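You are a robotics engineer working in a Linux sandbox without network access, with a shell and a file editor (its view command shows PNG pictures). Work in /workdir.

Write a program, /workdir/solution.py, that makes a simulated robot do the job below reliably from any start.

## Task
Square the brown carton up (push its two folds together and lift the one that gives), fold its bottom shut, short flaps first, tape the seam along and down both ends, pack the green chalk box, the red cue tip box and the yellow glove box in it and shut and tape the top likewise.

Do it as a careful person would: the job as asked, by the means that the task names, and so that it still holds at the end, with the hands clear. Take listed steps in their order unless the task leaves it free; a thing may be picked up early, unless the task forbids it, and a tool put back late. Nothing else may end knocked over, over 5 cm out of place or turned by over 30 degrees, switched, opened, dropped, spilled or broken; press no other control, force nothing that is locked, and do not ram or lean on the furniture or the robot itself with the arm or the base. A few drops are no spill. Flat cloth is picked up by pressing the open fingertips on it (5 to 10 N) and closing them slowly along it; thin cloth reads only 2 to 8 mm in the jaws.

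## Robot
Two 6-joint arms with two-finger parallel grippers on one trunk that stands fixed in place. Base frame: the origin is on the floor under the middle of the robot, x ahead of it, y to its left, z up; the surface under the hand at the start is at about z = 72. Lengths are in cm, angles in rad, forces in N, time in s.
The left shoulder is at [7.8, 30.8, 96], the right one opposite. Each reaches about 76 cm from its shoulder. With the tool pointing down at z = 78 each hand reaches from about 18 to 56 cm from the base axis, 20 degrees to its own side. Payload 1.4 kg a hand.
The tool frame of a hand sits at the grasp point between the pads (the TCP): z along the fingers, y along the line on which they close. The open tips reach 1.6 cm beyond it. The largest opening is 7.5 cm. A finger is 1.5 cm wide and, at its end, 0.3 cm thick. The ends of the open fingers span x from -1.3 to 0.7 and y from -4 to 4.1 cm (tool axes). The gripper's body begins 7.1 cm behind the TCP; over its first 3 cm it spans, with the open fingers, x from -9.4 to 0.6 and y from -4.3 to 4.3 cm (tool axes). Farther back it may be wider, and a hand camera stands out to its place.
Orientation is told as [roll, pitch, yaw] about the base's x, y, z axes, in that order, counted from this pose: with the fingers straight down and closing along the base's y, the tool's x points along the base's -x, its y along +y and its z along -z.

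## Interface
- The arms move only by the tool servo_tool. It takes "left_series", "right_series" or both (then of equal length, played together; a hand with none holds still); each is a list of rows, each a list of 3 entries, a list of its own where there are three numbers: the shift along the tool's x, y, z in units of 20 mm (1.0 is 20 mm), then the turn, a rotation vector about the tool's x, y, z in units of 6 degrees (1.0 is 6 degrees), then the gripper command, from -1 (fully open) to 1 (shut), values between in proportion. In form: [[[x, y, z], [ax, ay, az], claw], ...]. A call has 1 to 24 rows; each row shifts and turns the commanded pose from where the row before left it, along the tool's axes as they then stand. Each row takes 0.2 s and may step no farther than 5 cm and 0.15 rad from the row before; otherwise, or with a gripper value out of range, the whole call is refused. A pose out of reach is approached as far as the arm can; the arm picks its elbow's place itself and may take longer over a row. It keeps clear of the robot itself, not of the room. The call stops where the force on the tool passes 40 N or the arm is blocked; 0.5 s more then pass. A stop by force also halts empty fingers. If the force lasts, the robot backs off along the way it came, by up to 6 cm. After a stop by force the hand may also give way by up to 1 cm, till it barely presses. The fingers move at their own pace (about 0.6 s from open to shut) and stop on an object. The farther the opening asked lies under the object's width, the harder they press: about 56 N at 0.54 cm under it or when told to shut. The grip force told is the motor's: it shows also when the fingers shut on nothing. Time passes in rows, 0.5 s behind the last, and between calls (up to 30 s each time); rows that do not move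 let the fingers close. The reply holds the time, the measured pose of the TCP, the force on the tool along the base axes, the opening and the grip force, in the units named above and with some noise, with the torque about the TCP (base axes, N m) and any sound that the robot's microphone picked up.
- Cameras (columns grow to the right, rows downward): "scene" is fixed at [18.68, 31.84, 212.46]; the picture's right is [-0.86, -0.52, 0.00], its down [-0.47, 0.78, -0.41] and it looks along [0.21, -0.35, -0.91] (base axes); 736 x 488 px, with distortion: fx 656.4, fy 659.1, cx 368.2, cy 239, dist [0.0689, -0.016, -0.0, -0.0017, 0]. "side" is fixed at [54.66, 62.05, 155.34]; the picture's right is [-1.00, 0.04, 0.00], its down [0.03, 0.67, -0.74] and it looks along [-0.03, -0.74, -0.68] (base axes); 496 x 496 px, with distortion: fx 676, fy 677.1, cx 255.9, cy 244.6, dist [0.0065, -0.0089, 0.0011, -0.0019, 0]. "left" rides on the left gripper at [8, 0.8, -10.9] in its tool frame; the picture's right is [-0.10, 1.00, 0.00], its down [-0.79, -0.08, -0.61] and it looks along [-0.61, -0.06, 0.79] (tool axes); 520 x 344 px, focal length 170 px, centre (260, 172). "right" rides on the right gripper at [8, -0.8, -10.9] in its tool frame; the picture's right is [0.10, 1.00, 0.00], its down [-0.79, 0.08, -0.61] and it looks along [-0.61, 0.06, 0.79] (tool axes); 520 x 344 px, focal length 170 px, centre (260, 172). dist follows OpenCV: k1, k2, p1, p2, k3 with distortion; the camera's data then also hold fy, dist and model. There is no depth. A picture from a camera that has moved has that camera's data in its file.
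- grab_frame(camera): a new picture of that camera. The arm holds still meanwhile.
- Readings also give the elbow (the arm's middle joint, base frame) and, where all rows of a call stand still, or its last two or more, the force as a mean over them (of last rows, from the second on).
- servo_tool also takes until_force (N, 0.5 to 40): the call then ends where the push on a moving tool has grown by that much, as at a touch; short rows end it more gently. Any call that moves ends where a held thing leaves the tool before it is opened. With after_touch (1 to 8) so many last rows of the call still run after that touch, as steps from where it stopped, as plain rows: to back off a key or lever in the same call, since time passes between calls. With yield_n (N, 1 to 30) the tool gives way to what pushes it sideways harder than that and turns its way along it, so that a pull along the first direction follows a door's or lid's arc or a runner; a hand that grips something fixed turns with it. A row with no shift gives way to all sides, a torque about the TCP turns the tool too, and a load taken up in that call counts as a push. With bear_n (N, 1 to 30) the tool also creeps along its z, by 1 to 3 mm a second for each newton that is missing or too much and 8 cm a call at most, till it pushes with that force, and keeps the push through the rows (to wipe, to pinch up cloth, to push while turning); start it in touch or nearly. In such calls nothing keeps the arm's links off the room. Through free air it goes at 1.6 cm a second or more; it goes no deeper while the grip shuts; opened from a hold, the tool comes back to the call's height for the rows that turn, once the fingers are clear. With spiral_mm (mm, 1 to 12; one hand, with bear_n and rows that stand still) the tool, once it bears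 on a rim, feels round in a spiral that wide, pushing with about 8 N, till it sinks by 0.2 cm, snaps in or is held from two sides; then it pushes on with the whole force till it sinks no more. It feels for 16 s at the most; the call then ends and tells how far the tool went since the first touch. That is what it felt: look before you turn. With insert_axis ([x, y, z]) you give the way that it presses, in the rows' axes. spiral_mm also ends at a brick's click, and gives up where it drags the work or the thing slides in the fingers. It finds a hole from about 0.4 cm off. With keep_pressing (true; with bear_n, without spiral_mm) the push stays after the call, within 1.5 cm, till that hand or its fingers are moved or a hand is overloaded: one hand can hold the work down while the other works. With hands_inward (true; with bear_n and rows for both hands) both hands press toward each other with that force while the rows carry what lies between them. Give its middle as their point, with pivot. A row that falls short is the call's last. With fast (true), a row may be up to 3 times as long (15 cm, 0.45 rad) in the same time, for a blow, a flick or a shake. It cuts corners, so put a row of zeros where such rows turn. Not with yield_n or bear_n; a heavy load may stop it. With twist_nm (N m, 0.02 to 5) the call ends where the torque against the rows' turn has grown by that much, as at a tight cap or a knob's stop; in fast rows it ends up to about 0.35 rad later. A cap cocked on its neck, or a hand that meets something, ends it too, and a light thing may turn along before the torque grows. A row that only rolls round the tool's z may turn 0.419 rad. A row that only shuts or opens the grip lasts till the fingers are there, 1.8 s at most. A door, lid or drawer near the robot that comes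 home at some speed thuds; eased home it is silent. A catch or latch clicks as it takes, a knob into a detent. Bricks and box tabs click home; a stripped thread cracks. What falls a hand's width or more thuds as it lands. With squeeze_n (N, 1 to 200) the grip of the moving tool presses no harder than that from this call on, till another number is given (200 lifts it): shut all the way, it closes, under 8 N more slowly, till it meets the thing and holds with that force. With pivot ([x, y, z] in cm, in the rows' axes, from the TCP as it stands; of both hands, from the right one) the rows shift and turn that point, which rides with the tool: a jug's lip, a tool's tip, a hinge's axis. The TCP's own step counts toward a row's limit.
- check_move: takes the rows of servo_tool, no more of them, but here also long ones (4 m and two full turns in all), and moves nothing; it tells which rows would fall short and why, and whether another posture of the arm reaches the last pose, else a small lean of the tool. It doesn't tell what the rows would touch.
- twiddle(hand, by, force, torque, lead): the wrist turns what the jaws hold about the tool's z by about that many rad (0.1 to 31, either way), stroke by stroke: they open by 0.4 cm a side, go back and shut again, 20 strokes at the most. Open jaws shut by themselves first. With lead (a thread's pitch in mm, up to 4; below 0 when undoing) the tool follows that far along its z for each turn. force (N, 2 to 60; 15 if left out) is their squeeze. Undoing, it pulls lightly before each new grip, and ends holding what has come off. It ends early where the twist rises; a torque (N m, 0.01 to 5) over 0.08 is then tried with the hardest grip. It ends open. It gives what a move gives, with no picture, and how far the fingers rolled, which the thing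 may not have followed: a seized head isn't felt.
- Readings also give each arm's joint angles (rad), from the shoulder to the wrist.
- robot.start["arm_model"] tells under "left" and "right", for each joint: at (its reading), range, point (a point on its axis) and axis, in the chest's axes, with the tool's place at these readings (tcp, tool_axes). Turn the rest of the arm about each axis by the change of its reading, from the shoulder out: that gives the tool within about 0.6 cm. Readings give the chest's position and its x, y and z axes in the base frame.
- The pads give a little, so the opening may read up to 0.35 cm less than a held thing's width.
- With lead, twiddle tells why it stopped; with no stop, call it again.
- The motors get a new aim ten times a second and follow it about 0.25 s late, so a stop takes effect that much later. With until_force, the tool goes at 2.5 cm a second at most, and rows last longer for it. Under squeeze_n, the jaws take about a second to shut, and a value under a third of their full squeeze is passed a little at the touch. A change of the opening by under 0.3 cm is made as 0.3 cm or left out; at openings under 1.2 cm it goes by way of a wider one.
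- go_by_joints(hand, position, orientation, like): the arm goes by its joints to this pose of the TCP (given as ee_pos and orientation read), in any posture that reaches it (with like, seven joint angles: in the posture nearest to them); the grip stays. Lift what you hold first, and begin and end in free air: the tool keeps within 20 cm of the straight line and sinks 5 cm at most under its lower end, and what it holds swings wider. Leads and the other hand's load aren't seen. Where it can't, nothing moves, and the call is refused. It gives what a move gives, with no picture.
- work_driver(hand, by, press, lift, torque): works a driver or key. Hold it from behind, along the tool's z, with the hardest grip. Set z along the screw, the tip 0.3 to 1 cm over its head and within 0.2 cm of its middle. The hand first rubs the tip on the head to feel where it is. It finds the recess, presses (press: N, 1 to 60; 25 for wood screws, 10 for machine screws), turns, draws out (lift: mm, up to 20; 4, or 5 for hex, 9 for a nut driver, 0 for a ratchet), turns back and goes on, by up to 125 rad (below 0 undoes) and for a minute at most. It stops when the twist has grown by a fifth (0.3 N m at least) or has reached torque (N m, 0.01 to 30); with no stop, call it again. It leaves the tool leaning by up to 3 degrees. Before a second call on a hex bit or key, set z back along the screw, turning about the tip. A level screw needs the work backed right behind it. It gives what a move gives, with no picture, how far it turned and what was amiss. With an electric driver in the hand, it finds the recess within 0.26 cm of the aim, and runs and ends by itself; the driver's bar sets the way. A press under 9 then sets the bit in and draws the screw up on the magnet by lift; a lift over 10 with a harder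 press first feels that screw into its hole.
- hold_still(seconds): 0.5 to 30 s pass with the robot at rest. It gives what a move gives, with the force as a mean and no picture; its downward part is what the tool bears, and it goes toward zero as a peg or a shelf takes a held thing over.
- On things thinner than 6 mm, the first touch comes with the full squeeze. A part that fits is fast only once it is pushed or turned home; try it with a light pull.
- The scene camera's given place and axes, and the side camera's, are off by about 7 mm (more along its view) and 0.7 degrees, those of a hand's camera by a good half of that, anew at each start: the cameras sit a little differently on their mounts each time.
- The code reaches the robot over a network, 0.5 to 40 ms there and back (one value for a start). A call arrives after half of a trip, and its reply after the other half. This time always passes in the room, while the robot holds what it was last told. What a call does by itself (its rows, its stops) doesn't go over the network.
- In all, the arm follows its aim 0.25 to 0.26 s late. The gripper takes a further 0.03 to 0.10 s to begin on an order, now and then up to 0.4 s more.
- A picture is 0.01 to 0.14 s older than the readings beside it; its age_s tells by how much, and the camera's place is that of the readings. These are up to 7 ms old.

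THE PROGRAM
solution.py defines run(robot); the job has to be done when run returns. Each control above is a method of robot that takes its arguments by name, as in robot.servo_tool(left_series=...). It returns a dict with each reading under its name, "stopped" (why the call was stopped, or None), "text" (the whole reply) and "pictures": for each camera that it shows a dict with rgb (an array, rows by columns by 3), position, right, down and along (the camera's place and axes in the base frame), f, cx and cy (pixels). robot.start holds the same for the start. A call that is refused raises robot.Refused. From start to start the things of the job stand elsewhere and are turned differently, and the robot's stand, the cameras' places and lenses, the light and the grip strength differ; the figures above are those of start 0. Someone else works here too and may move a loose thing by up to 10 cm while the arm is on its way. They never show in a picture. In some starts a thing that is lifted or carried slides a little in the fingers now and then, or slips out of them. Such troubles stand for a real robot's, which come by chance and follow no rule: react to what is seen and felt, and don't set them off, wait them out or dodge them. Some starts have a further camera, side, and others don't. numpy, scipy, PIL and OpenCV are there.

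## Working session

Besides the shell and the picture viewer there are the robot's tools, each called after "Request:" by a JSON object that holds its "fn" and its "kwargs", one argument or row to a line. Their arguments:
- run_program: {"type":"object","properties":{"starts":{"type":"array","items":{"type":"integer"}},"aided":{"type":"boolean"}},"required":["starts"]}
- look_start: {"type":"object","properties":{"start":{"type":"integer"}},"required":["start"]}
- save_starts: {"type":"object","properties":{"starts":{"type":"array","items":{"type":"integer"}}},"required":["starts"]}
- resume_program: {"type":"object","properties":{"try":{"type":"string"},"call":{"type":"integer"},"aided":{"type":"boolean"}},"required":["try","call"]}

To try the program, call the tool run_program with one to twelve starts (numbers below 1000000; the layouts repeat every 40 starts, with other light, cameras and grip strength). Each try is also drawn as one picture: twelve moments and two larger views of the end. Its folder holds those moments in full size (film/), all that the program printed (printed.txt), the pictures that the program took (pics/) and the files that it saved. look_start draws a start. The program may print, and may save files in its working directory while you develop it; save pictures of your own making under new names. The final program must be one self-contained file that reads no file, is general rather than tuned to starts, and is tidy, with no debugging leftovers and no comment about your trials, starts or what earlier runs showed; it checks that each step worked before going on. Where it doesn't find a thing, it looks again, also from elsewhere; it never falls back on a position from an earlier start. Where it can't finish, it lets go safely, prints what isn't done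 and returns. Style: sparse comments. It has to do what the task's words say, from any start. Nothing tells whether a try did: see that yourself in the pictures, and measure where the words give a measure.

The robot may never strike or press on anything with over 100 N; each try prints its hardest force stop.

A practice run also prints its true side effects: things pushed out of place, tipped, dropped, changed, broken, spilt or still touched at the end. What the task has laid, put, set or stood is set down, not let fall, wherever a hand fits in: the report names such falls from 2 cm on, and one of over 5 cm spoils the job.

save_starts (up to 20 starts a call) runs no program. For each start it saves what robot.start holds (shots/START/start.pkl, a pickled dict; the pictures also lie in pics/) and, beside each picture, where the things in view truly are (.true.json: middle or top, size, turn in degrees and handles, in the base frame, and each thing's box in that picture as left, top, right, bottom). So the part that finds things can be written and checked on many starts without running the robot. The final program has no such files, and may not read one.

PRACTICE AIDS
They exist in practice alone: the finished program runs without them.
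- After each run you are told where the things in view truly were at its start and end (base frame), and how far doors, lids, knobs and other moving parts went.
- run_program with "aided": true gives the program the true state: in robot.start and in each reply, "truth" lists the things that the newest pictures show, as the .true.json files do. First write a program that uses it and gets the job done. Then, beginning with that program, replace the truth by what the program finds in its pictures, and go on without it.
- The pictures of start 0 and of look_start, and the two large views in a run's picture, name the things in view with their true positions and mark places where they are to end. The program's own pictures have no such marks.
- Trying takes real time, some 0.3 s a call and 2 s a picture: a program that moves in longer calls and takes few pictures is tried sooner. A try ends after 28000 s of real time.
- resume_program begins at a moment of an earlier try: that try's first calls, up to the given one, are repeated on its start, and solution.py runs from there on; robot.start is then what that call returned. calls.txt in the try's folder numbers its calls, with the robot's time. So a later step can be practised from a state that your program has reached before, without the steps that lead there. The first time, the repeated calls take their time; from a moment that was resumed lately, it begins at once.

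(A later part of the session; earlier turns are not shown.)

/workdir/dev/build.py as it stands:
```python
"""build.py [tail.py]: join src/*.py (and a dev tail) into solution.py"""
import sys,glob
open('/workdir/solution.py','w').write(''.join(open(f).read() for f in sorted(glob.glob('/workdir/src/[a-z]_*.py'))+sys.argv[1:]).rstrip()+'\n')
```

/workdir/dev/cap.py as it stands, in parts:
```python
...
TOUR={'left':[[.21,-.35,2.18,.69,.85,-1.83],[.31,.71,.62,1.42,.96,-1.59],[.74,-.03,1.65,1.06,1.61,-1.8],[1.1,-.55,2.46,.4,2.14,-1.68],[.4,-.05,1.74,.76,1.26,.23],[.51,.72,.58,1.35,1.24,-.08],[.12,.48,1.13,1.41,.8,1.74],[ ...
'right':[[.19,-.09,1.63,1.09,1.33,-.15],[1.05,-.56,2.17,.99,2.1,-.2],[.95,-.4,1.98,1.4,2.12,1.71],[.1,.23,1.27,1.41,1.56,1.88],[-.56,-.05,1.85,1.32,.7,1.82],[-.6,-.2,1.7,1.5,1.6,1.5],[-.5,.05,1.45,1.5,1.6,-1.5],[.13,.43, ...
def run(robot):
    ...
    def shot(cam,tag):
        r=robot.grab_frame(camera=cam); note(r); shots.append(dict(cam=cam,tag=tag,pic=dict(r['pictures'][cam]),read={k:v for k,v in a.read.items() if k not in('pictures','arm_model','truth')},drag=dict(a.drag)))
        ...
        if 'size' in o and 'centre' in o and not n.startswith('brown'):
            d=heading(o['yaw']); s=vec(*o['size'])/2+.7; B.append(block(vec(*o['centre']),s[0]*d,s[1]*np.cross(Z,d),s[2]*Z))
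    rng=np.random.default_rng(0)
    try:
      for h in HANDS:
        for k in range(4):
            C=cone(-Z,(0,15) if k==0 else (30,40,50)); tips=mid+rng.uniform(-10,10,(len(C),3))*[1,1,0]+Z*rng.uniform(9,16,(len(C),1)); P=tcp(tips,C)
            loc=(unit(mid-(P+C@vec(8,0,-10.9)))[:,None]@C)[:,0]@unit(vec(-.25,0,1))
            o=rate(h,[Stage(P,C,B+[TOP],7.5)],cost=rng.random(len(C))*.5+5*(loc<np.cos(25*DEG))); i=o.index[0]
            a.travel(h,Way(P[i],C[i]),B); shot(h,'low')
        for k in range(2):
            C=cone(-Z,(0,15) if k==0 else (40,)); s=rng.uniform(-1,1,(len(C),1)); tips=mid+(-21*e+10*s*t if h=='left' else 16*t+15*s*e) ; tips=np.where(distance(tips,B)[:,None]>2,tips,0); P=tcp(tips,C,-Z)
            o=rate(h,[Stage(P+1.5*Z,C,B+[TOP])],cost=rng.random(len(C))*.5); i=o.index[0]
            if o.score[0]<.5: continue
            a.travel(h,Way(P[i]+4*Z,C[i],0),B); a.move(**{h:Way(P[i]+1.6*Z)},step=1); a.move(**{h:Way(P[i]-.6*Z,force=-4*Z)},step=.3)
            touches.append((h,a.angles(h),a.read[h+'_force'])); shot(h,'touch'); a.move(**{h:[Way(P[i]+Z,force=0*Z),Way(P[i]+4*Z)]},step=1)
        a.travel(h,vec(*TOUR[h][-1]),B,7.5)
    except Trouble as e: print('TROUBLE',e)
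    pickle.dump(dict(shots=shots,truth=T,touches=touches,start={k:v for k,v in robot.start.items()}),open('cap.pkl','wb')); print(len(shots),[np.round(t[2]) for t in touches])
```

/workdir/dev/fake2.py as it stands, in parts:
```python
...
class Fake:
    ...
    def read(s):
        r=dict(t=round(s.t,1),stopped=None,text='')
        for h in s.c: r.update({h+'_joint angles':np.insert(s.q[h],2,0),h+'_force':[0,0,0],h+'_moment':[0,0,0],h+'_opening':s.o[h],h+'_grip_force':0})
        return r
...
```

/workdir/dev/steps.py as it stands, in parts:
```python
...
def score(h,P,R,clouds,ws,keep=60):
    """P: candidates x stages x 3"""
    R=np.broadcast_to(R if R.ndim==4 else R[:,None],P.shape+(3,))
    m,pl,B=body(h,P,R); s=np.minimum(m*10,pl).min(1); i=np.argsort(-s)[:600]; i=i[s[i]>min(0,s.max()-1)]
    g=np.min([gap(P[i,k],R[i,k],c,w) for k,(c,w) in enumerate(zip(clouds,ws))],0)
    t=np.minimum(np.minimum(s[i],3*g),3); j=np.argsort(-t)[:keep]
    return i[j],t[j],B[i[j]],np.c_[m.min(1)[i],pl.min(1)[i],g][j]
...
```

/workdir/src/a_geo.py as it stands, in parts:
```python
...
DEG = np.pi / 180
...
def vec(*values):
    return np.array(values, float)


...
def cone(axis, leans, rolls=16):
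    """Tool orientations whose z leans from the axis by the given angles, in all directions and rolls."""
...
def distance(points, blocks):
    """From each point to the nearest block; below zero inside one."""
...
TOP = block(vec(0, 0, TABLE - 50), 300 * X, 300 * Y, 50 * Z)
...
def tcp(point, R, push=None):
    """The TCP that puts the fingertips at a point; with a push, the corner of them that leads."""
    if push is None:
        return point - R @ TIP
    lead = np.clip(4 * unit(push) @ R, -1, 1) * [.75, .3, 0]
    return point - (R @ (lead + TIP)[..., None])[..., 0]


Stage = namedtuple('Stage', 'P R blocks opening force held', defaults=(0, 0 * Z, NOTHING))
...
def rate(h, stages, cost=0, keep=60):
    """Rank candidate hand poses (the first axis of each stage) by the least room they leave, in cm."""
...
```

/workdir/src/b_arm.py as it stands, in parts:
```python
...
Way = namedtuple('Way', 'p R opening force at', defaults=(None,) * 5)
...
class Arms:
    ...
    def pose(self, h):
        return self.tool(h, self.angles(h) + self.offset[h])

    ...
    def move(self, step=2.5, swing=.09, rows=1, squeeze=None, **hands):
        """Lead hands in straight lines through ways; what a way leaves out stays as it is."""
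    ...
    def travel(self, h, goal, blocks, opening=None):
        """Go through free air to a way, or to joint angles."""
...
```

```bash
cd /workdir; python3 - <<'E'
s=open('dev/cap.py').read()
s=s.replace("cost=rng.random(len(C))*.5+5*(loc<np.cos(25*DEG))); i=o.index[0]\n","cost=rng.random(len(C))*.5+1.5*(loc<np.cos(25*DEG))); i=o.index[0]\n            if o.score[0]<0: continue\n")
s=s.replace("(-21*e+10*s*t if h=='left' else 16*t+15*s*e) ; tips=np.where(distance(tips,B)[:,None]>2,tips,0);","(-17*e+4*s*t+.85*Z if h=='left' else 16*t+15*s*e) ; tips=np.where((distance(tips,B)[:,None]>2)|(h=='left'),tips,0);")
s=s.replace("C=cone(-Z,(0,15) if k==0 else (40,)); s=","C=cone(-Z,(0,15,25) if k==0 else (40,)); s=")
s=s.replace("""    except Trouble as e""","""      h='right'; lean=(0,15,30,45)[int(abs(c[0])*10)%4]; C=cone(-Z,(lean,)); p0=mid+1.25*Z; d=-e if mid[0]<36 else e
      o=rate(h,[Stage(tcp(p+1.5*Z,C,-Z),C,B+[TOP]) for p in (p0,p0+5*d)],cost=rng.random(len(C))*.5); R=C[o.index[0]]; P=tcp(p0,R,-Z)
      a.travel(h,Way(P+4*Z,R,0),B); a.move(right=Way(P+.8*Z),step=1); a.move(right=Way(P,force=-9*Z),step=.3); q0=a.pose(h)[0]; a.move(right=Way(P+5*d,force=-9*Z+3*d),step=.7); q1=a.pose(h)[0]
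      a.move(right=[Way(P+5*d+Z,force=0*Z),Way(P+5*d+5*Z)]); a.travel(h,vec(*TOUR[h][-1]),B,7.5); T0=dict(T); shot('scene','drag'); shot('right','drag')
      n='brown carton back wall'; print('drag lean',lean,'x.z %.2f y.z %.2f'%(R[2,0],R[2,1]),'hand',q1-q0,'carton',vec(*T[n]['centre'])-T0[n]['centre']); T=T0
    except Trouble as e""")
open('dev/cap.py','w').write(s)
E
python3 dev/build.py dev/cap.py; python3 dev/fake2.py 0 3 5 13 14 22 31 38
```

```text
drag lean 45 x.z -0.34 y.z -0.62 hand [-5.84 -3.34  0.63] carton [0. 0. 0.]
34 [array([0, 0, 0]), array([0, 0, 0])]
start 0 ok t=158 calls 53 pics 34 cpu 1
drag lean 0 x.z 0.00 y.z 0.00 hand [-3.94 -5.08  1.26] carton [0. 0. 0.]
37 [array([0, 0, 0]), array([0, 0, 0]), array([0, 0, 0]), array([0, 0, 0])]
start 3 ok t=156 calls 59 pics 37 cpu 1
TROUBLE no free way for the right hand
34 [array([0, 0, 0]), array([0, 0, 0]), array([0, 0, 0])]
start 5 ok t=141 calls 50 pics 34 cpu 1
drag lean 30 x.z 0.43 y.z 0.25 hand [ 5.59  3.99 -0.17] carton [0. 0. 0.]
37 [array([0, 0, 0]), array([0, 0, 0]), array([0, 0, 0]), array([0, 0, 0])]
start 13 ok t=164 calls 59 pics 37 cpu 1
drag lean 45 x.z -0.58 y.z -0.40 hand [ 5.95  4.07 -0.23] carton [0. 0. 0.]
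35 [array([0, 0, 0]), array([0, 0, 0])]
start 14 ok t=154 calls 53 pics 35 cpu 1
drag lean 0 x.z 0.00 y.z 0.00 hand [-4.09 -5.26  1.44] carton [0. 0. 0.]
37 [array([0, 0, 0]), array([0, 0, 0]), array([0, 0, 0]), array([0, 0, 0])]
start 22 ok t=158 calls 59 pics 37 cpu 1
drag lean 15 x.z 0.21 y.z 0.16 hand [ 5.8   4.71 -0.33] carton [0. 0. 0.]
37 [array([0, 0, 0]), array([0, 0, 0]), array([0, 0, 0]), array([0, 0, 0])]
start 31 ok t=163 calls 59 pics 37 cpu 1
drag lean 45 x.z 0.27 y.z 0.65 hand [ 3.49  4.42 -0.24] carton [0. 0. 0.]
37 [array([0, 0, 0]), array([0, 0, 0]), array([0, 0, 0]), array([0, 0, 0])]
start 38 ok t=157 calls 59 pics 37 cpu 1
```

```bash
cd /workdir; sed -i 's/Way(P\[i\]+1.6\*Z)},step=1)/Way(P[i]+1.6*Z)},step=.5)/; s/Way(P+.8\*Z),step=1)/Way(P+.8*Z),step=.5)/' dev/cap.py; python3 dev/build.py dev/cap.py
```

```text
(no output)
```

Request:
{"fn": "run_program", "kwargs": {
  "starts": [0,3,13,14,22,31],
  "aided": true
}}

```text
start 0: the program ran to its end; ended at 165 s after 87 calls; force stops 0; side effects: none; picture: runs/070_start0/film.png
truly, at the start (base frame, cm): brown carton middle [50.3, -22.5, 72.2], turned -154.0 degrees; green chalk box middle [42.4, 1.7, 73.4], turned 29.0 degrees; brown carton inside top [48.4, -18.5, 79.8], turned -154.0 degrees; red cue tip box middle [56.1, 2.3, 73.5], turned -144.0 degrees; yellow glove box middle [68.5, -4.1, 73.7], turned -32.0 degrees; brown carton back wall middle [36.8, -29.0, 73.1], turned to 178.0 degrees (shut 90.0, open 0.0); brown carton back bottom flap middle [33.0, -21.0, 73.1], turned to 0.0 degrees (shut 90.0, open 0.0); brown carton right bottom flap middle [30.0, -22.9, 72.4], turned to -0.0 degrees (shut 90.0, open 0.0); brown carton back top flap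 middle [40.7, -37.0, 73.1], turned to 0.0 degrees (shut 90.0, open 0.0); brown carton front bottom flap middle [46.5, -14.5, 72.2], turned to 0.0 degrees (shut 90.0, open 0.0); brown carton left wall middle [53.5, -21.0, 72.8], turned to 2.0 degrees (shut 90.0, open 0.0); brown carton left bottom flap middle [49.8, -13.3, 72.8], turned to 0.0 degrees (shut 90.0, open 0.0); brown carton front top flap middle [54.2, -30.5, 72.2], turned to 0.0 degrees (shut 90.0, open 0.0); brown carton left top flap middle [57.2, -28.6, 72.8], turned to 0.0 degrees (shut 90.0, open 0.0); red tape gun middle [17.5, -49.2, 74.9], turned -21.0 degrees; carton leaflet middle [72.9, -39.4, 85.3], turned -140.0 degrees
truly, at the end (base frame, cm): brown carton middle [47.0, -24.0, 72.2], turned -154.0 degrees; green chalk box middle [42.4, 1.7, 73.4], turned 29.0 degrees; brown carton inside top [45.1, -20.0, 79.8], turned -154.0 degrees; red cue tip box middle [56.1, 2.3, 73.5], turned -144.0 degrees; yellow glove box middle [68.5, -4.1, 73.7], turned -32.0 degrees; brown carton back wall middle [33.5, -30.5, 73.1], turned to 178.0 degrees (shut 90.0, open 0.0); brown carton back bottom flap middle [29.7, -22.5, 73.1], turned to 0.0 degrees (shut 90.0, open 0.0); brown carton back top flap middle [37.4, -38.5, 73.1], turned to 0.0 degrees (shut 90.0, open 0.0); brown carton right bottom flap middle [26.7, -24.4, 72.4], turned to -0.0 degrees (shut 90.0, open 0.0); red tape gun middle [17.5, -49.2, 74.9], turned -21.0 degrees; brown carton front bottom flap middle [43.2, -16.0, 72.2], turned to 0.0 degrees (shut 90.0, open 0.0); brown carton left wall middle [50.2, -22.5, 72.8], turned to 2.0 degrees (shut 90.0, open 0.0); brown carton front top flap middle [50.9, -32.0, 72.2], turned to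 0.0 degrees (shut 90.0, open 0.0); brown carton left bottom flap middle [46.5, -14.8, 72.8], turned to 0.0 degrees (shut 90.0, open 0.0); brown carton left top flap middle [53.9, -30.1, 72.8], turned to 0.0 degrees (shut 90.0, open 0.0)
truly, parts that move: brown carton back wall turns from 90 (shut) to 0 (open) degrees: 178 at the start, 178 to 178 on the way, 178 at the end; brown carton back bottom flap turns from 90 (shut) to 0 (open) degrees: 0 at the start, 0 to 0 on the way, 0 at the end; brown carton right bottom flap turns from 90 (shut) to 0 (open) degrees: -0 at the start, -0 to -0 on the way, -0 at the end; brown carton back top flap turns from 90 (shut) to 0 (open) degrees: 0 at the start, 0 to 0 on the way, 0 at the end; brown carton front bottom flap turns from 90 (shut) to 0 (open) degrees: 0 at the start, 0 to 0 on the way, 0 at the end; brown carton left wall turns from 90 (shut) to 0 (open) degrees: 2 at the start, 2 to 2 on the way, 2 at the end; brown carton left bottom flap turns from 90 (shut) to 0 (open) degrees: 0 at the start, 0 to 0 on the way, 0 at the end; brown carton front top flap turns from 90 (shut) to 0 (open) degrees: 0 at the start, 0 to 0 on the way, 0 at the end
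drag lean 45 x.z -0.34 y.z -0.62 hand [-3.19 -1.3   0.01] carton [-3.3 -1.5  0. ]
34 [array([-7.,  2., 13.]), array([-15.,   1.,  23.])]

start 3: the program ran to its end; ended at 163 s after 96 calls; force stops 0; side effects: none; picture: runs/070_start3/film.png
truly, at the start (base frame, cm): brown carton middle [43.2, -15.0, 72.2], turned -128.0 degrees; green chalk box middle [35.1, 9.1, 73.4], turned 68.0 degrees; brown carton inside top [39.7, -12.3, 79.8], turned -128.0 degrees; red cue tip box middle [50.9, 2.1, 73.5], turned 148.0 degrees; yellow glove box middle [65.2, -8.0, 73.7], turned 109.0 degrees; brown carton back wall middle [33.9, -26.8, 73.1], turned to 178.0 degrees (shut 90.0, open 0.0); brown carton back bottom flap middle [26.9, -21.3, 73.1], turned to 0.0 degrees (shut 90.0, open 0.0); brown carton left wall middle [45.4, -12.3, 72.8], turned to 2.0 degrees (shut 90.0, open 0.0); brown carton front bottom flap middle [36.2, -9.5, 72.2], turned to 0.0 degrees (shut 90.0, open 0.0); brown carton back top flap middle [40.8, -32.3, 73.1], turned to 0.0 degrees (shut 90.0, open 0.0); brown carton left bottom flap middle [38.7, -7.0, 72.8], turned to 0.0 degrees (shut 90.0, open 0.0); brown carton front top flap middle [50.2, -20.6, 72.2], turned to 0.0 degrees (shut 90.0, open 0.0); brown carton left top flap middle [52.0, -17.6, 72.8], turned to 0.0 degrees (shut 90.0, open 0.0); carton leaflet middle [55.9, -42.1, 85.3], turned -136.0 degrees; red tape gun middle [15.5, -43.2, 74.9], turned -37.0 degrees
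truly, at the end (base frame, cm): brown carton middle [41.4, -18.1, 72.2], turned -129.0 degrees; green chalk box middle [35.1, 9.1, 73.4], turned 68.0 degrees; brown carton inside top [37.9, -15.3, 79.8], turned -129.0 degrees; red cue tip box middle [50.9, 2.1, 73.5], turned 148.0 degrees; yellow glove box middle [65.2, -8.0, 73.7], turned 109.0 degrees; brown carton back wall middle [32.0, -29.8, 73.1], turned to 178.0 degrees (shut 90.0, open 0.0); brown carton back top flap middle [39.0, -35.4, 73.1], turned to 0.0 degrees (shut 90.0, open 0.0); brown carton back bottom flap middle [25.1, -24.3, 73.1], turned to 0.0 degrees (shut 90.0, open 0.0); red tape gun middle [15.5, -43.2, 74.9], turned -37.0 degrees; carton leaflet middle [55.9, -42.1, 85.3], turned -136.0 degrees; brown carton front top flap middle [48.3, -23.6, 72.2], turned to 0.0 degrees (shut 90.0, open 0.0); brown carton left wall middle [43.6, -15.4, 72.8], turned to 2.0 degrees (shut 90.0, open 0.0); brown carton front bottom flap middle [34.4, -12.6, 72.2], turned to 0.0 degrees (shut 90.0, open 0.0); brown carton left top flap middle [50.2, -20.7, 72.8], turned to 0.0 degrees (shut 90.0, open 0.0); brown carton left bottom flap middle [36.9, -10.1, 72.8], turned to 0.0 degrees (shut 90.0, open 0.0)
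truly, parts that move: brown carton back wall turns from 90 (shut) to 0 (open) degrees: 178 at the start, 178 to 178 on the way, 178 at the end; brown carton back bottom flap turns from 90 (shut) to 0 (open) degrees: 0 at the start, 0 to 0 on the way, 0 at the end; brown carton left wall turns from 90 (shut) to 0 (open) degrees: 2 at the start, 2 to 2 on the way, 2 at the end; brown carton front bottom flap turns from 90 (shut) to 0 (open) degrees: 0 at the start, 0 to 0 on the way, 0 at the end; brown carton back top flap turns from 90 (shut) to 0 (open) degrees: 0 at the start, 0 to 0 on the way, 0 at the end; brown carton left bottom flap turns from 90 (shut) to 0 (open) degrees: 0 at the start, 0 to 0 on the way, 0 at the end; brown carton front top flap turns from 90 (shut) to 0 (open) degrees: 0 at the start, 0 to 0 on the way, 0 at the end; brown carton left top flap turns from 90 (shut) to 0 (open) degrees: 0 at the start, 0 to 0 on the way, 0 at the end
drag lean 0 x.z 0.00 y.z 0.00 hand [-1.96 -3.36  0.07] carton [-1.9 -3.   0. ]
37 [array([-3.,  4.,  8.]), array([-7.,  8.,  8.]), array([-4.,  1., 10.]), array([-11.,  -1.,  12.])]

start 13: the program ran to its end; ended at 170 s after 96 calls; force stops 0; side effects: none; picture: runs/070_start13/film.png
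truly, at the start (base frame, cm): brown carton middle [36.6, -1.5, 72.2], turned -145.0 degrees; green chalk box middle [44.5, 18.3, 73.4], turned 23.0 degrees; brown carton inside top [34.0, 2.2, 79.8], turned -145.0 degrees; red cue tip box middle [66.0, 6.2, 73.5], turned 132.0 degrees; yellow glove box middle [56.1, 4.8, 73.7], turned 129.0 degrees; brown carton back wall middle [24.3, -10.1, 73.1], turned to 178.0 degrees (shut 90.0, open 0.0); brown carton back top flap middle [29.3, -17.4, 73.1], turned to 0.0 degrees (shut 90.0, open 0.0); brown carton front top flap middle [41.6, -8.8, 72.2], turned to 0.0 degrees (shut 90.0, open 0.0); brown carton left wall middle [39.5, 0.5, 72.8], turned to 2.0 degrees (shut 90.0, open 0.0); brown carton left top flap middle [44.3, -6.5, 72.8], turned to 0.0 degrees (shut 90.0, open 0.0); brown carton back bottom flap middle [19.2, -2.8, 73.1], turned to 0.0 degrees (shut 90.0, open 0.0); brown carton front bottom flap middle [31.5, 5.8, 72.2], turned to 0.0 degrees (shut 90.0, open 0.0); brown carton right bottom flap middle [16.5, -5.1, 72.4], turned to -0.0 degrees (shut 90.0, open 0.0); brown carton left bottom flap middle [34.6, 7.5, 72.8], turned to 0.0 degrees (shut 90.0, open 0.0); red tape gun middle [10.9, -32.0, 74.9], turned -23.0 degrees; carton leaflet middle [50.0, -39.2, 85.3], turned -136.0 degrees
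truly, at the end (base frame, cm): brown carton middle [39.3, 1.2, 72.2], turned -140.0 degrees; green chalk box middle [45.4, 19.6, 73.4], turned 23.0 degrees; brown carton inside top [36.4, 4.6, 79.8], turned -140.0 degrees; red cue tip box middle [66.0, 6.2, 73.5], turned 132.0 degrees; yellow glove box middle [56.1, 4.8, 73.7], turned 129.0 degrees; carton leaflet middle [50.0, -39.2, 85.3], turned -136.0 degrees; brown carton left bottom flap middle [36.5, 10.0, 72.8], turned to -0.0 degrees (shut 90.0, open 0.0); red tape gun middle [10.9, -32.0, 74.9], turned -23.0 degrees; brown carton back top flap middle [33.5, -15.2, 73.1], turned to 0.0 degrees (shut 90.0, open 0.0); brown carton front bottom flap middle [33.6, 8.0, 72.2], turned to 0.0 degrees (shut 90.0, open 0.0); brown carton left wall middle [42.0, 3.5, 72.8], turned to 2.0 degrees (shut 90.0, open 0.0); brown carton back wall middle [27.8, -8.4, 73.1], turned to 178.0 degrees (shut 90.0, open 0.0); brown carton back bottom flap middle [22.1, -1.6, 73.1], turned to 0.0 degrees (shut 90.0, open 0.0); brown carton left top flap middle [47.4, -3.0, 72.8], turned to 0.0 degrees (shut 90.0, open 0.0); brown carton front top flap middle [45.0, -5.6, 72.2], turned to 0.0 degrees (shut 90.0, open 0.0); brown carton right bottom flap middle [19.7, -4.2, 72.4], turned to -0.0 degrees (shut 90.0, open 0.0)
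truly, parts that move: brown carton back wall turns from 90 (shut) to 0 (open) degrees: 178 at the start, 178 to 178 on the way, 178 at the end; brown carton back top flap turns from 90 (shut) to 0 (open) degrees: 0 at the start, 0 to 0 on the way, 0 at the end; brown carton front top flap turns from 90 (shut) to 0 (open) degrees: 0 at the start, 0 to 0 on the way, 0 at the end; brown carton left wall turns from 90 (shut) to 0 (open) degrees: 2 at the start, 2 to 2 on the way, 2 at the end; brown carton left top flap turns from 90 (shut) to 0 (open) degrees: 0 at the start, 0 to 0 on the way, 0 at the end; brown carton back bottom flap turns from 90 (shut) to 0 (open) degrees: 0 at the start, 0 to 0 on the way, 0 at the end; brown carton front bottom flap turns from 90 (shut) to 0 (open) degrees: 0 at the start, 0 to 0 on the way, 0 at the end; brown carton right bottom flap turns from 90 (shut) to 0 (open) degrees: -0 at the start, -0 to -0 on the way, -0 at the end
drag lean 30 x.z 0.43 y.z 0.25 hand [3.38 2.43 0.07] carton [3.5 1.7 0. ]
37 [array([-1.,  1.,  6.]), array([-2.,  0.,  8.]), array([-2., -0.,  9.]), array([-5., -1., 10.])]

start 14: the program crashed; ended at 135 s after 82 calls; force stops 0; side effects: none; picture: runs/070_start14/film.png
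truly, at the start (base frame, cm): brown carton middle [37.5, -13.4, 72.2], turned -143.0 degrees; green chalk box middle [41.9, 12.6, 73.4], turned 80.0 degrees; brown carton inside top [34.8, -9.8, 79.8], turned -143.0 degrees; red cue tip box middle [59.5, -14.0, 73.5], turned -167.0 degrees; yellow glove box middle [53.7, 6.5, 73.7], turned 69.0 degrees; brown carton front top flap middle [42.9, -20.4, 72.2], turned to 0.0 degrees (shut 90.0, open 0.0); brown carton left top flap middle [45.5, -18.0, 72.8], turned to 0.0 degrees (shut 90.0, open 0.0); brown carton back top flap middle [31.0, -29.5, 73.1], turned to 0.0 degrees (shut 90.0, open 0.0); brown carton left wall middle [40.3, -11.2, 72.8], turned to 2.0 degrees (shut 90.0, open 0.0); brown carton back wall middle [25.6, -22.4, 73.1], turned to 178.0 degrees (shut 90.0, open 0.0); carton leaflet middle [43.7, -42.6, 85.3], turned -143.0 degrees; brown carton front bottom flap middle [32.2, -6.3, 72.2], turned to 0.0 degrees (shut 90.0, open 0.0); brown carton left bottom flap middle [35.2, -4.5, 72.8], turned to 0.0 degrees (shut 90.0, open 0.0); brown carton back bottom flap middle [20.2, -15.4, 73.1], turned to 0.0 degrees (shut 90.0, open 0.0); red tape gun middle [5.7, -36.5, 74.9], turned -60.0 degrees
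truly, at the end (base frame, cm): brown carton middle [37.5, -13.4, 72.2], turned -143.0 degrees; green chalk box middle [41.9, 12.6, 73.4], turned 80.0 degrees; brown carton inside top [34.8, -9.8, 79.8], turned -143.0 degrees; red cue tip box middle [59.5, -14.0, 73.5], turned -167.0 degrees; yellow glove box middle [53.7, 6.5, 73.7], turned 69.0 degrees; brown carton back wall middle [25.6, -22.4, 73.1], turned to 178.0 degrees (shut 90.0, open 0.0); brown carton back bottom flap middle [20.2, -15.4, 73.1], turned to 0.0 degrees (shut 90.0, open 0.0); brown carton back top flap middle [31.0, -29.5, 73.1], turned to 0.0 degrees (shut 90.0, open 0.0); brown carton front bottom flap middle [32.2, -6.3, 72.2], turned to 0.0 degrees (shut 90.0, open 0.0); brown carton front top flap middle [42.9, -20.4, 72.2], turned to 0.0 degrees (shut 90.0, open 0.0); brown carton left wall middle [40.3, -11.2, 72.8], turned to 2.0 degrees (shut 90.0, open 0.0); brown carton left bottom flap middle [35.2, -4.5, 72.8], turned to 0.0 degrees (shut 90.0, open 0.0); brown carton left top flap middle [45.5, -18.0, 72.8], turned to 0.0 degrees (shut 90.0, open 0.0); red tape gun middle [5.7, -36.5, 74.9], turned -60.0 degrees; carton leaflet middle [43.7, -42.6, 85.3], turned -143.0 degrees
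truly, parts that move: brown carton front top flap turns from 90 (shut) to 0 (open) degrees: 0 at the start, 0 to 0 on the way, 0 at the end; brown carton left top flap turns from 90 (shut) to 0 (open) degrees: 0 at the start, 0 to 0 on the way, 0 at the end; brown carton back top flap turns from 90 (shut) to 0 (open) degrees: 0 at the start, 0 to 0 on the way, 0 at the end; brown carton left wall turns from 90 (shut) to 0 (open) degrees: 2 at the start, 2 to 2 on the way, 2 at the end; brown carton back wall turns from 90 (shut) to 0 (open) degrees: 178 at the start, 178 to 178 on the way, 178 at the end; brown carton front bottom flap turns from 90 (shut) to 0 (open) degrees: 0 at the start, 0 to 0 on the way, 0 at the end; brown carton left bottom flap turns from 90 (shut) to 0 (open) degrees: 0 at the start, 0 to 0 on the way, 0 at the end; brown carton back bottom flap turns from 90 (shut) to 0 (open) degrees: 0 at the start, 0 to 0 on the way, 0 at the end
Traceback (most recent call last):
  File "solution.py", line 510, in run
    a.travel(h,vec(*TOUR[h][-1]),B,7.5)
    ~~~~~~~~^^^^^^^^^^^^^^^^^^^^^^^^^^^
  File "solution.py", line 467, in travel
    self.glide(**{h: route})
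    ~~~~~~~~~~^^^^^^^^^^^^^^
  File "solution.py", line 410, in glide
    self.play({h: [(self.aim[h], self.opening[h], np.zeros(6))]})
    ~~~~~~~~~^^^^^^^^^^^^^^^^^^^^^^^^^^^^^^^^^^^^^^^^^^^^^^^^^^^^
  File "solution.py", line 351, in play
    reply = self.robot.servo_tool(**rows, **options)
Refused: row 1 steps farther than a row can; nothing moved

start 22: the program ran to its end; ended at 176 s after 97 calls; force stops 0; side effects: none; picture: runs/070_start22/film.png
truly, at the start (base frame, cm): brown carton middle [47.2, -11.1, 72.2], turned -130.0 degrees; green chalk box middle [43.1, 9.8, 73.4], turned -128.0 degrees; brown carton inside top [43.8, -8.3, 79.8], turned -130.0 degrees; red cue tip box middle [54.6, 7.6, 73.5], turned -114.0 degrees; yellow glove box middle [70.3, -6.3, 73.7], turned -2.0 degrees; brown carton back bottom flap middle [30.8, -16.9, 73.1], turned to 0.0 degrees (shut 90.0, open 0.0); brown carton back wall middle [37.6, -22.6, 73.1], turned to 178.0 degrees (shut 90.0, open 0.0); brown carton left bottom flap middle [43.0, -3.0, 72.8], turned to 0.0 degrees (shut 90.0, open 0.0); brown carton front bottom flap middle [40.4, -5.4, 72.2], turned to 0.0 degrees (shut 90.0, open 0.0); brown carton back top flap middle [44.4, -28.3, 73.1], turned to 0.0 degrees (shut 90.0, open 0.0); red tape gun middle [19.8, -34.4, 74.9], turned -23.0 degrees; brown carton left wall middle [49.5, -8.4, 72.8], turned to 2.0 degrees (shut 90.0, open 0.0); brown carton front top flap middle [54.0, -16.8, 72.2], turned to 0.0 degrees (shut 90.0, open 0.0); brown carton left top flap middle [56.0, -13.9, 72.8], turned to 0.0 degrees (shut 90.0, open 0.0)
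truly, at the end (base frame, cm): brown carton middle [45.6, -13.1, 72.2], turned -132.0 degrees; green chalk box middle [43.1, 9.8, 73.4], turned -128.0 degrees; brown carton inside top [42.3, -10.1, 79.8], turned -132.0 degrees; red cue tip box middle [54.6, 7.6, 73.5], turned -114.0 degrees; yellow glove box middle [70.3, -6.3, 73.7], turned -2.0 degrees; red tape gun middle [19.5, -34.6, 74.9], turned -23.0 degrees; brown carton back wall middle [35.6, -24.3, 73.1], turned to 178.0 degrees (shut 90.0, open 0.0); brown carton back top flap middle [42.2, -30.2, 73.1], turned to 0.1 degrees (shut 90.0, open 0.0); brown carton back bottom flap middle [29.0, -18.3, 73.1], turned to 0.0 degrees (shut 90.0, open 0.0); carton leaflet middle [56.3, -48.7, 85.3], turned -142.0 degrees; brown carton front top flap middle [52.2, -19.0, 72.2], turned to 0.0 degrees (shut 90.0, open 0.0); brown carton front bottom flap middle [39.0, -7.2, 72.2], turned to 0.0 degrees (shut 90.0, open 0.0); brown carton left wall middle [48.0, -10.5, 72.8], turned to 2.0 degrees (shut 90.0, open 0.0); brown carton left bottom flap middle [41.6, -4.8, 72.8], turned to 0.0 degrees (shut 90.0, open 0.0); brown carton left top flap middle [54.3, -16.1, 72.8], turned to 0.0 degrees (shut 90.0, open 0.0)
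truly, parts that move: brown carton back bottom flap turns from 90 (shut) to 0 (open) degrees: 0 at the start, 0 to 0 on the way, 0 at the end; brown carton back wall turns from 90 (shut) to 0 (open) degrees: 178 at the start, 178 to 178 on the way, 178 at the end; brown carton left bottom flap turns from 90 (shut) to 0 (open) degrees: 0 at the start, 0 to 0 on the way, 0 at the end; brown carton front bottom flap turns from 90 (shut) to 0 (open) degrees: 0 at the start, 0 to 0 on the way, 0 at the end; brown carton back top flap turns from 90 (shut) to 0 (open) degrees: 0 at the start, 0 to 0.1 on the way, 0.1 at the end; brown carton left wall turns from 90 (shut) to 0 (open) degrees: 2 at the start, 2 to 2 on the way, 2 at the end; brown carton front top flap turns from 90 (shut) to 0 (open) degrees: 0 at the start, 0 to 0 on the way, 0 at the end; brown carton left top flap turns from 90 (shut) to 0 (open) degrees: 0 at the start, 0 to 0 on the way, 0 at the end
drag lean 0 x.z 0.00 y.z 0.00 hand [-2.34 -3.47  0.16] carton [-2.  -1.7  0. ]
37 [array([-0., -1.,  7.]), array([-6.,  6.,  6.]), array([-9., -5.,  8.]), array([-14.,  -3.,  23.])]

start 31: the program ran to its end; ended at 166 s after 96 calls; force stops 0; side effects: none; picture: runs/070_start31/film.png
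truly, at the start (base frame, cm): brown carton middle [34.1, -11.4, 72.2], turned -141.0 degrees; green chalk box middle [43.1, 11.7, 73.4], turned -62.0 degrees; brown carton inside top [31.3, -7.9, 79.8], turned -141.0 degrees; red cue tip box middle [53.3, 2.3, 73.5], turned -23.0 degrees; yellow glove box middle [61.8, -6.3, 73.7], turned 73.0 degrees; brown carton left wall middle [36.9, -9.2, 72.8], turned to 2.0 degrees (shut 90.0, open 0.0); brown carton back wall middle [22.4, -20.7, 73.1], turned to 178.0 degrees (shut 90.0, open 0.0); brown carton front bottom flap middle [28.6, -4.4, 72.2], turned to 0.0 degrees (shut 90.0, open 0.0); brown carton left bottom flap middle [31.6, -2.5, 72.8], turned to 0.0 degrees (shut 90.0, open 0.0); brown carton front top flap middle [39.7, -18.3, 72.2], turned to 0.0 degrees (shut 90.0, open 0.0); brown carton left top flap middle [42.2, -15.8, 72.8], turned to 0.0 degrees (shut 90.0, open 0.0); brown carton back bottom flap middle [16.9, -13.8, 73.1], turned to 0.0 degrees (shut 90.0, open 0.0); brown carton back top flap middle [28.0, -27.7, 73.1], turned to 0.0 degrees (shut 90.0, open 0.0); red tape gun middle [13.4, -37.9, 74.9], turned -60.0 degrees; carton leaflet middle [60.6, -38.9, 85.3], turned -143.0 degrees
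truly, at the end (base frame, cm): brown carton middle [37.9, -8.3, 72.2], turned -141.0 degrees; green chalk box middle [43.1, 11.7, 73.4], turned -62.0 degrees; brown carton inside top [35.1, -4.9, 79.8], turned -141.0 degrees; red cue tip box middle [53.3, 2.3, 73.5], turned -23.0 degrees; yellow glove box middle [61.8, -6.3, 73.7], turned 73.0 degrees; brown carton back top flap middle [31.8, -24.7, 73.1], turned to 0.0 degrees (shut 90.0, open 0.0); red tape gun middle [13.4, -37.9, 74.9], turned -60.0 degrees; brown carton back wall middle [26.2, -17.7, 73.1], turned to 178.0 degrees (shut 90.0, open 0.0); brown carton left bottom flap middle [35.3, 0.5, 72.8], turned to 0.0 degrees (shut 90.0, open 0.0); carton leaflet middle [60.6, -38.9, 85.3], turned -143.0 degrees; brown carton front top flap middle [43.5, -15.3, 72.2], turned to 0.0 degrees (shut 90.0, open 0.0); brown carton front bottom flap middle [32.4, -1.4, 72.2], turned to 0.0 degrees (shut 90.0, open 0.0); brown carton back bottom flap middle [20.7, -10.8, 73.1], turned to 0.0 degrees (shut 90.0, open 0.0); brown carton left top flap middle [46.0, -12.8, 72.8], turned to 0.0 degrees (shut 90.0, open 0.0); brown carton left wall middle [40.7, -6.1, 72.8], turned to 2.0 degrees (shut 90.0, open 0.0)
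truly, parts that move: brown carton left wall turns from 90 (shut) to 0 (open) degrees: 2 at the start, 2 to 2 on the way, 2 at the end; brown carton back wall turns from 90 (shut) to 0 (open) degrees: 178 at the start, 178 to 178 on the way, 178 at the end; brown carton front bottom flap turns from 90 (shut) to 0 (open) degrees: 0 at the start, 0 to 0 on the way, 0 at the end; brown carton left bottom flap turns from 90 (shut) to 0 (open) degrees: 0 at the start, 0 to 0 on the way, 0 at the end; brown carton front top flap turns from 90 (shut) to 0 (open) degrees: 0 at the start, 0 to 0 on the way, 0 at the end; brown carton left top flap turns from 90 (shut) to 0 (open) degrees: 0 at the start, 0 to 0 on the way, 0 at the end; brown carton back bottom flap turns from 90 (shut) to 0 (open) degrees: 0 at the start, 0 to 0 on the way, 0 at the end; brown carton back top flap turns from 90 (shut) to 0 (open) degrees: 0 at the start, 0 to 0 on the way, 0 at the end
drag lean 15 x.z 0.21 y.z 0.16 hand [ 3.91  3.14 -0.  ] carton [3.8 3.  0. ]
37 [array([-3.,  3.,  6.]), array([-1.,  1.,  5.]), array([-3., -1.,  7.]), array([-4.,  1., 11.])]
```

```bash
cd /workdir; ls; ls dev src
```

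```text
dev
pics
runs
shots
solution.py
src
start0
state
tab.py
v
dev:
__pycache__
arm.py
ba.py
build.py
cap.py
clear.py
errfit.py
fake.py
fake2.py
guardfit.py
keepfit.py
kin.py
layouts.py
lib.py
mont.py
plan.py
sfm.py
steps.py
util.py

src:
a_geo.py
b_arm.py
```

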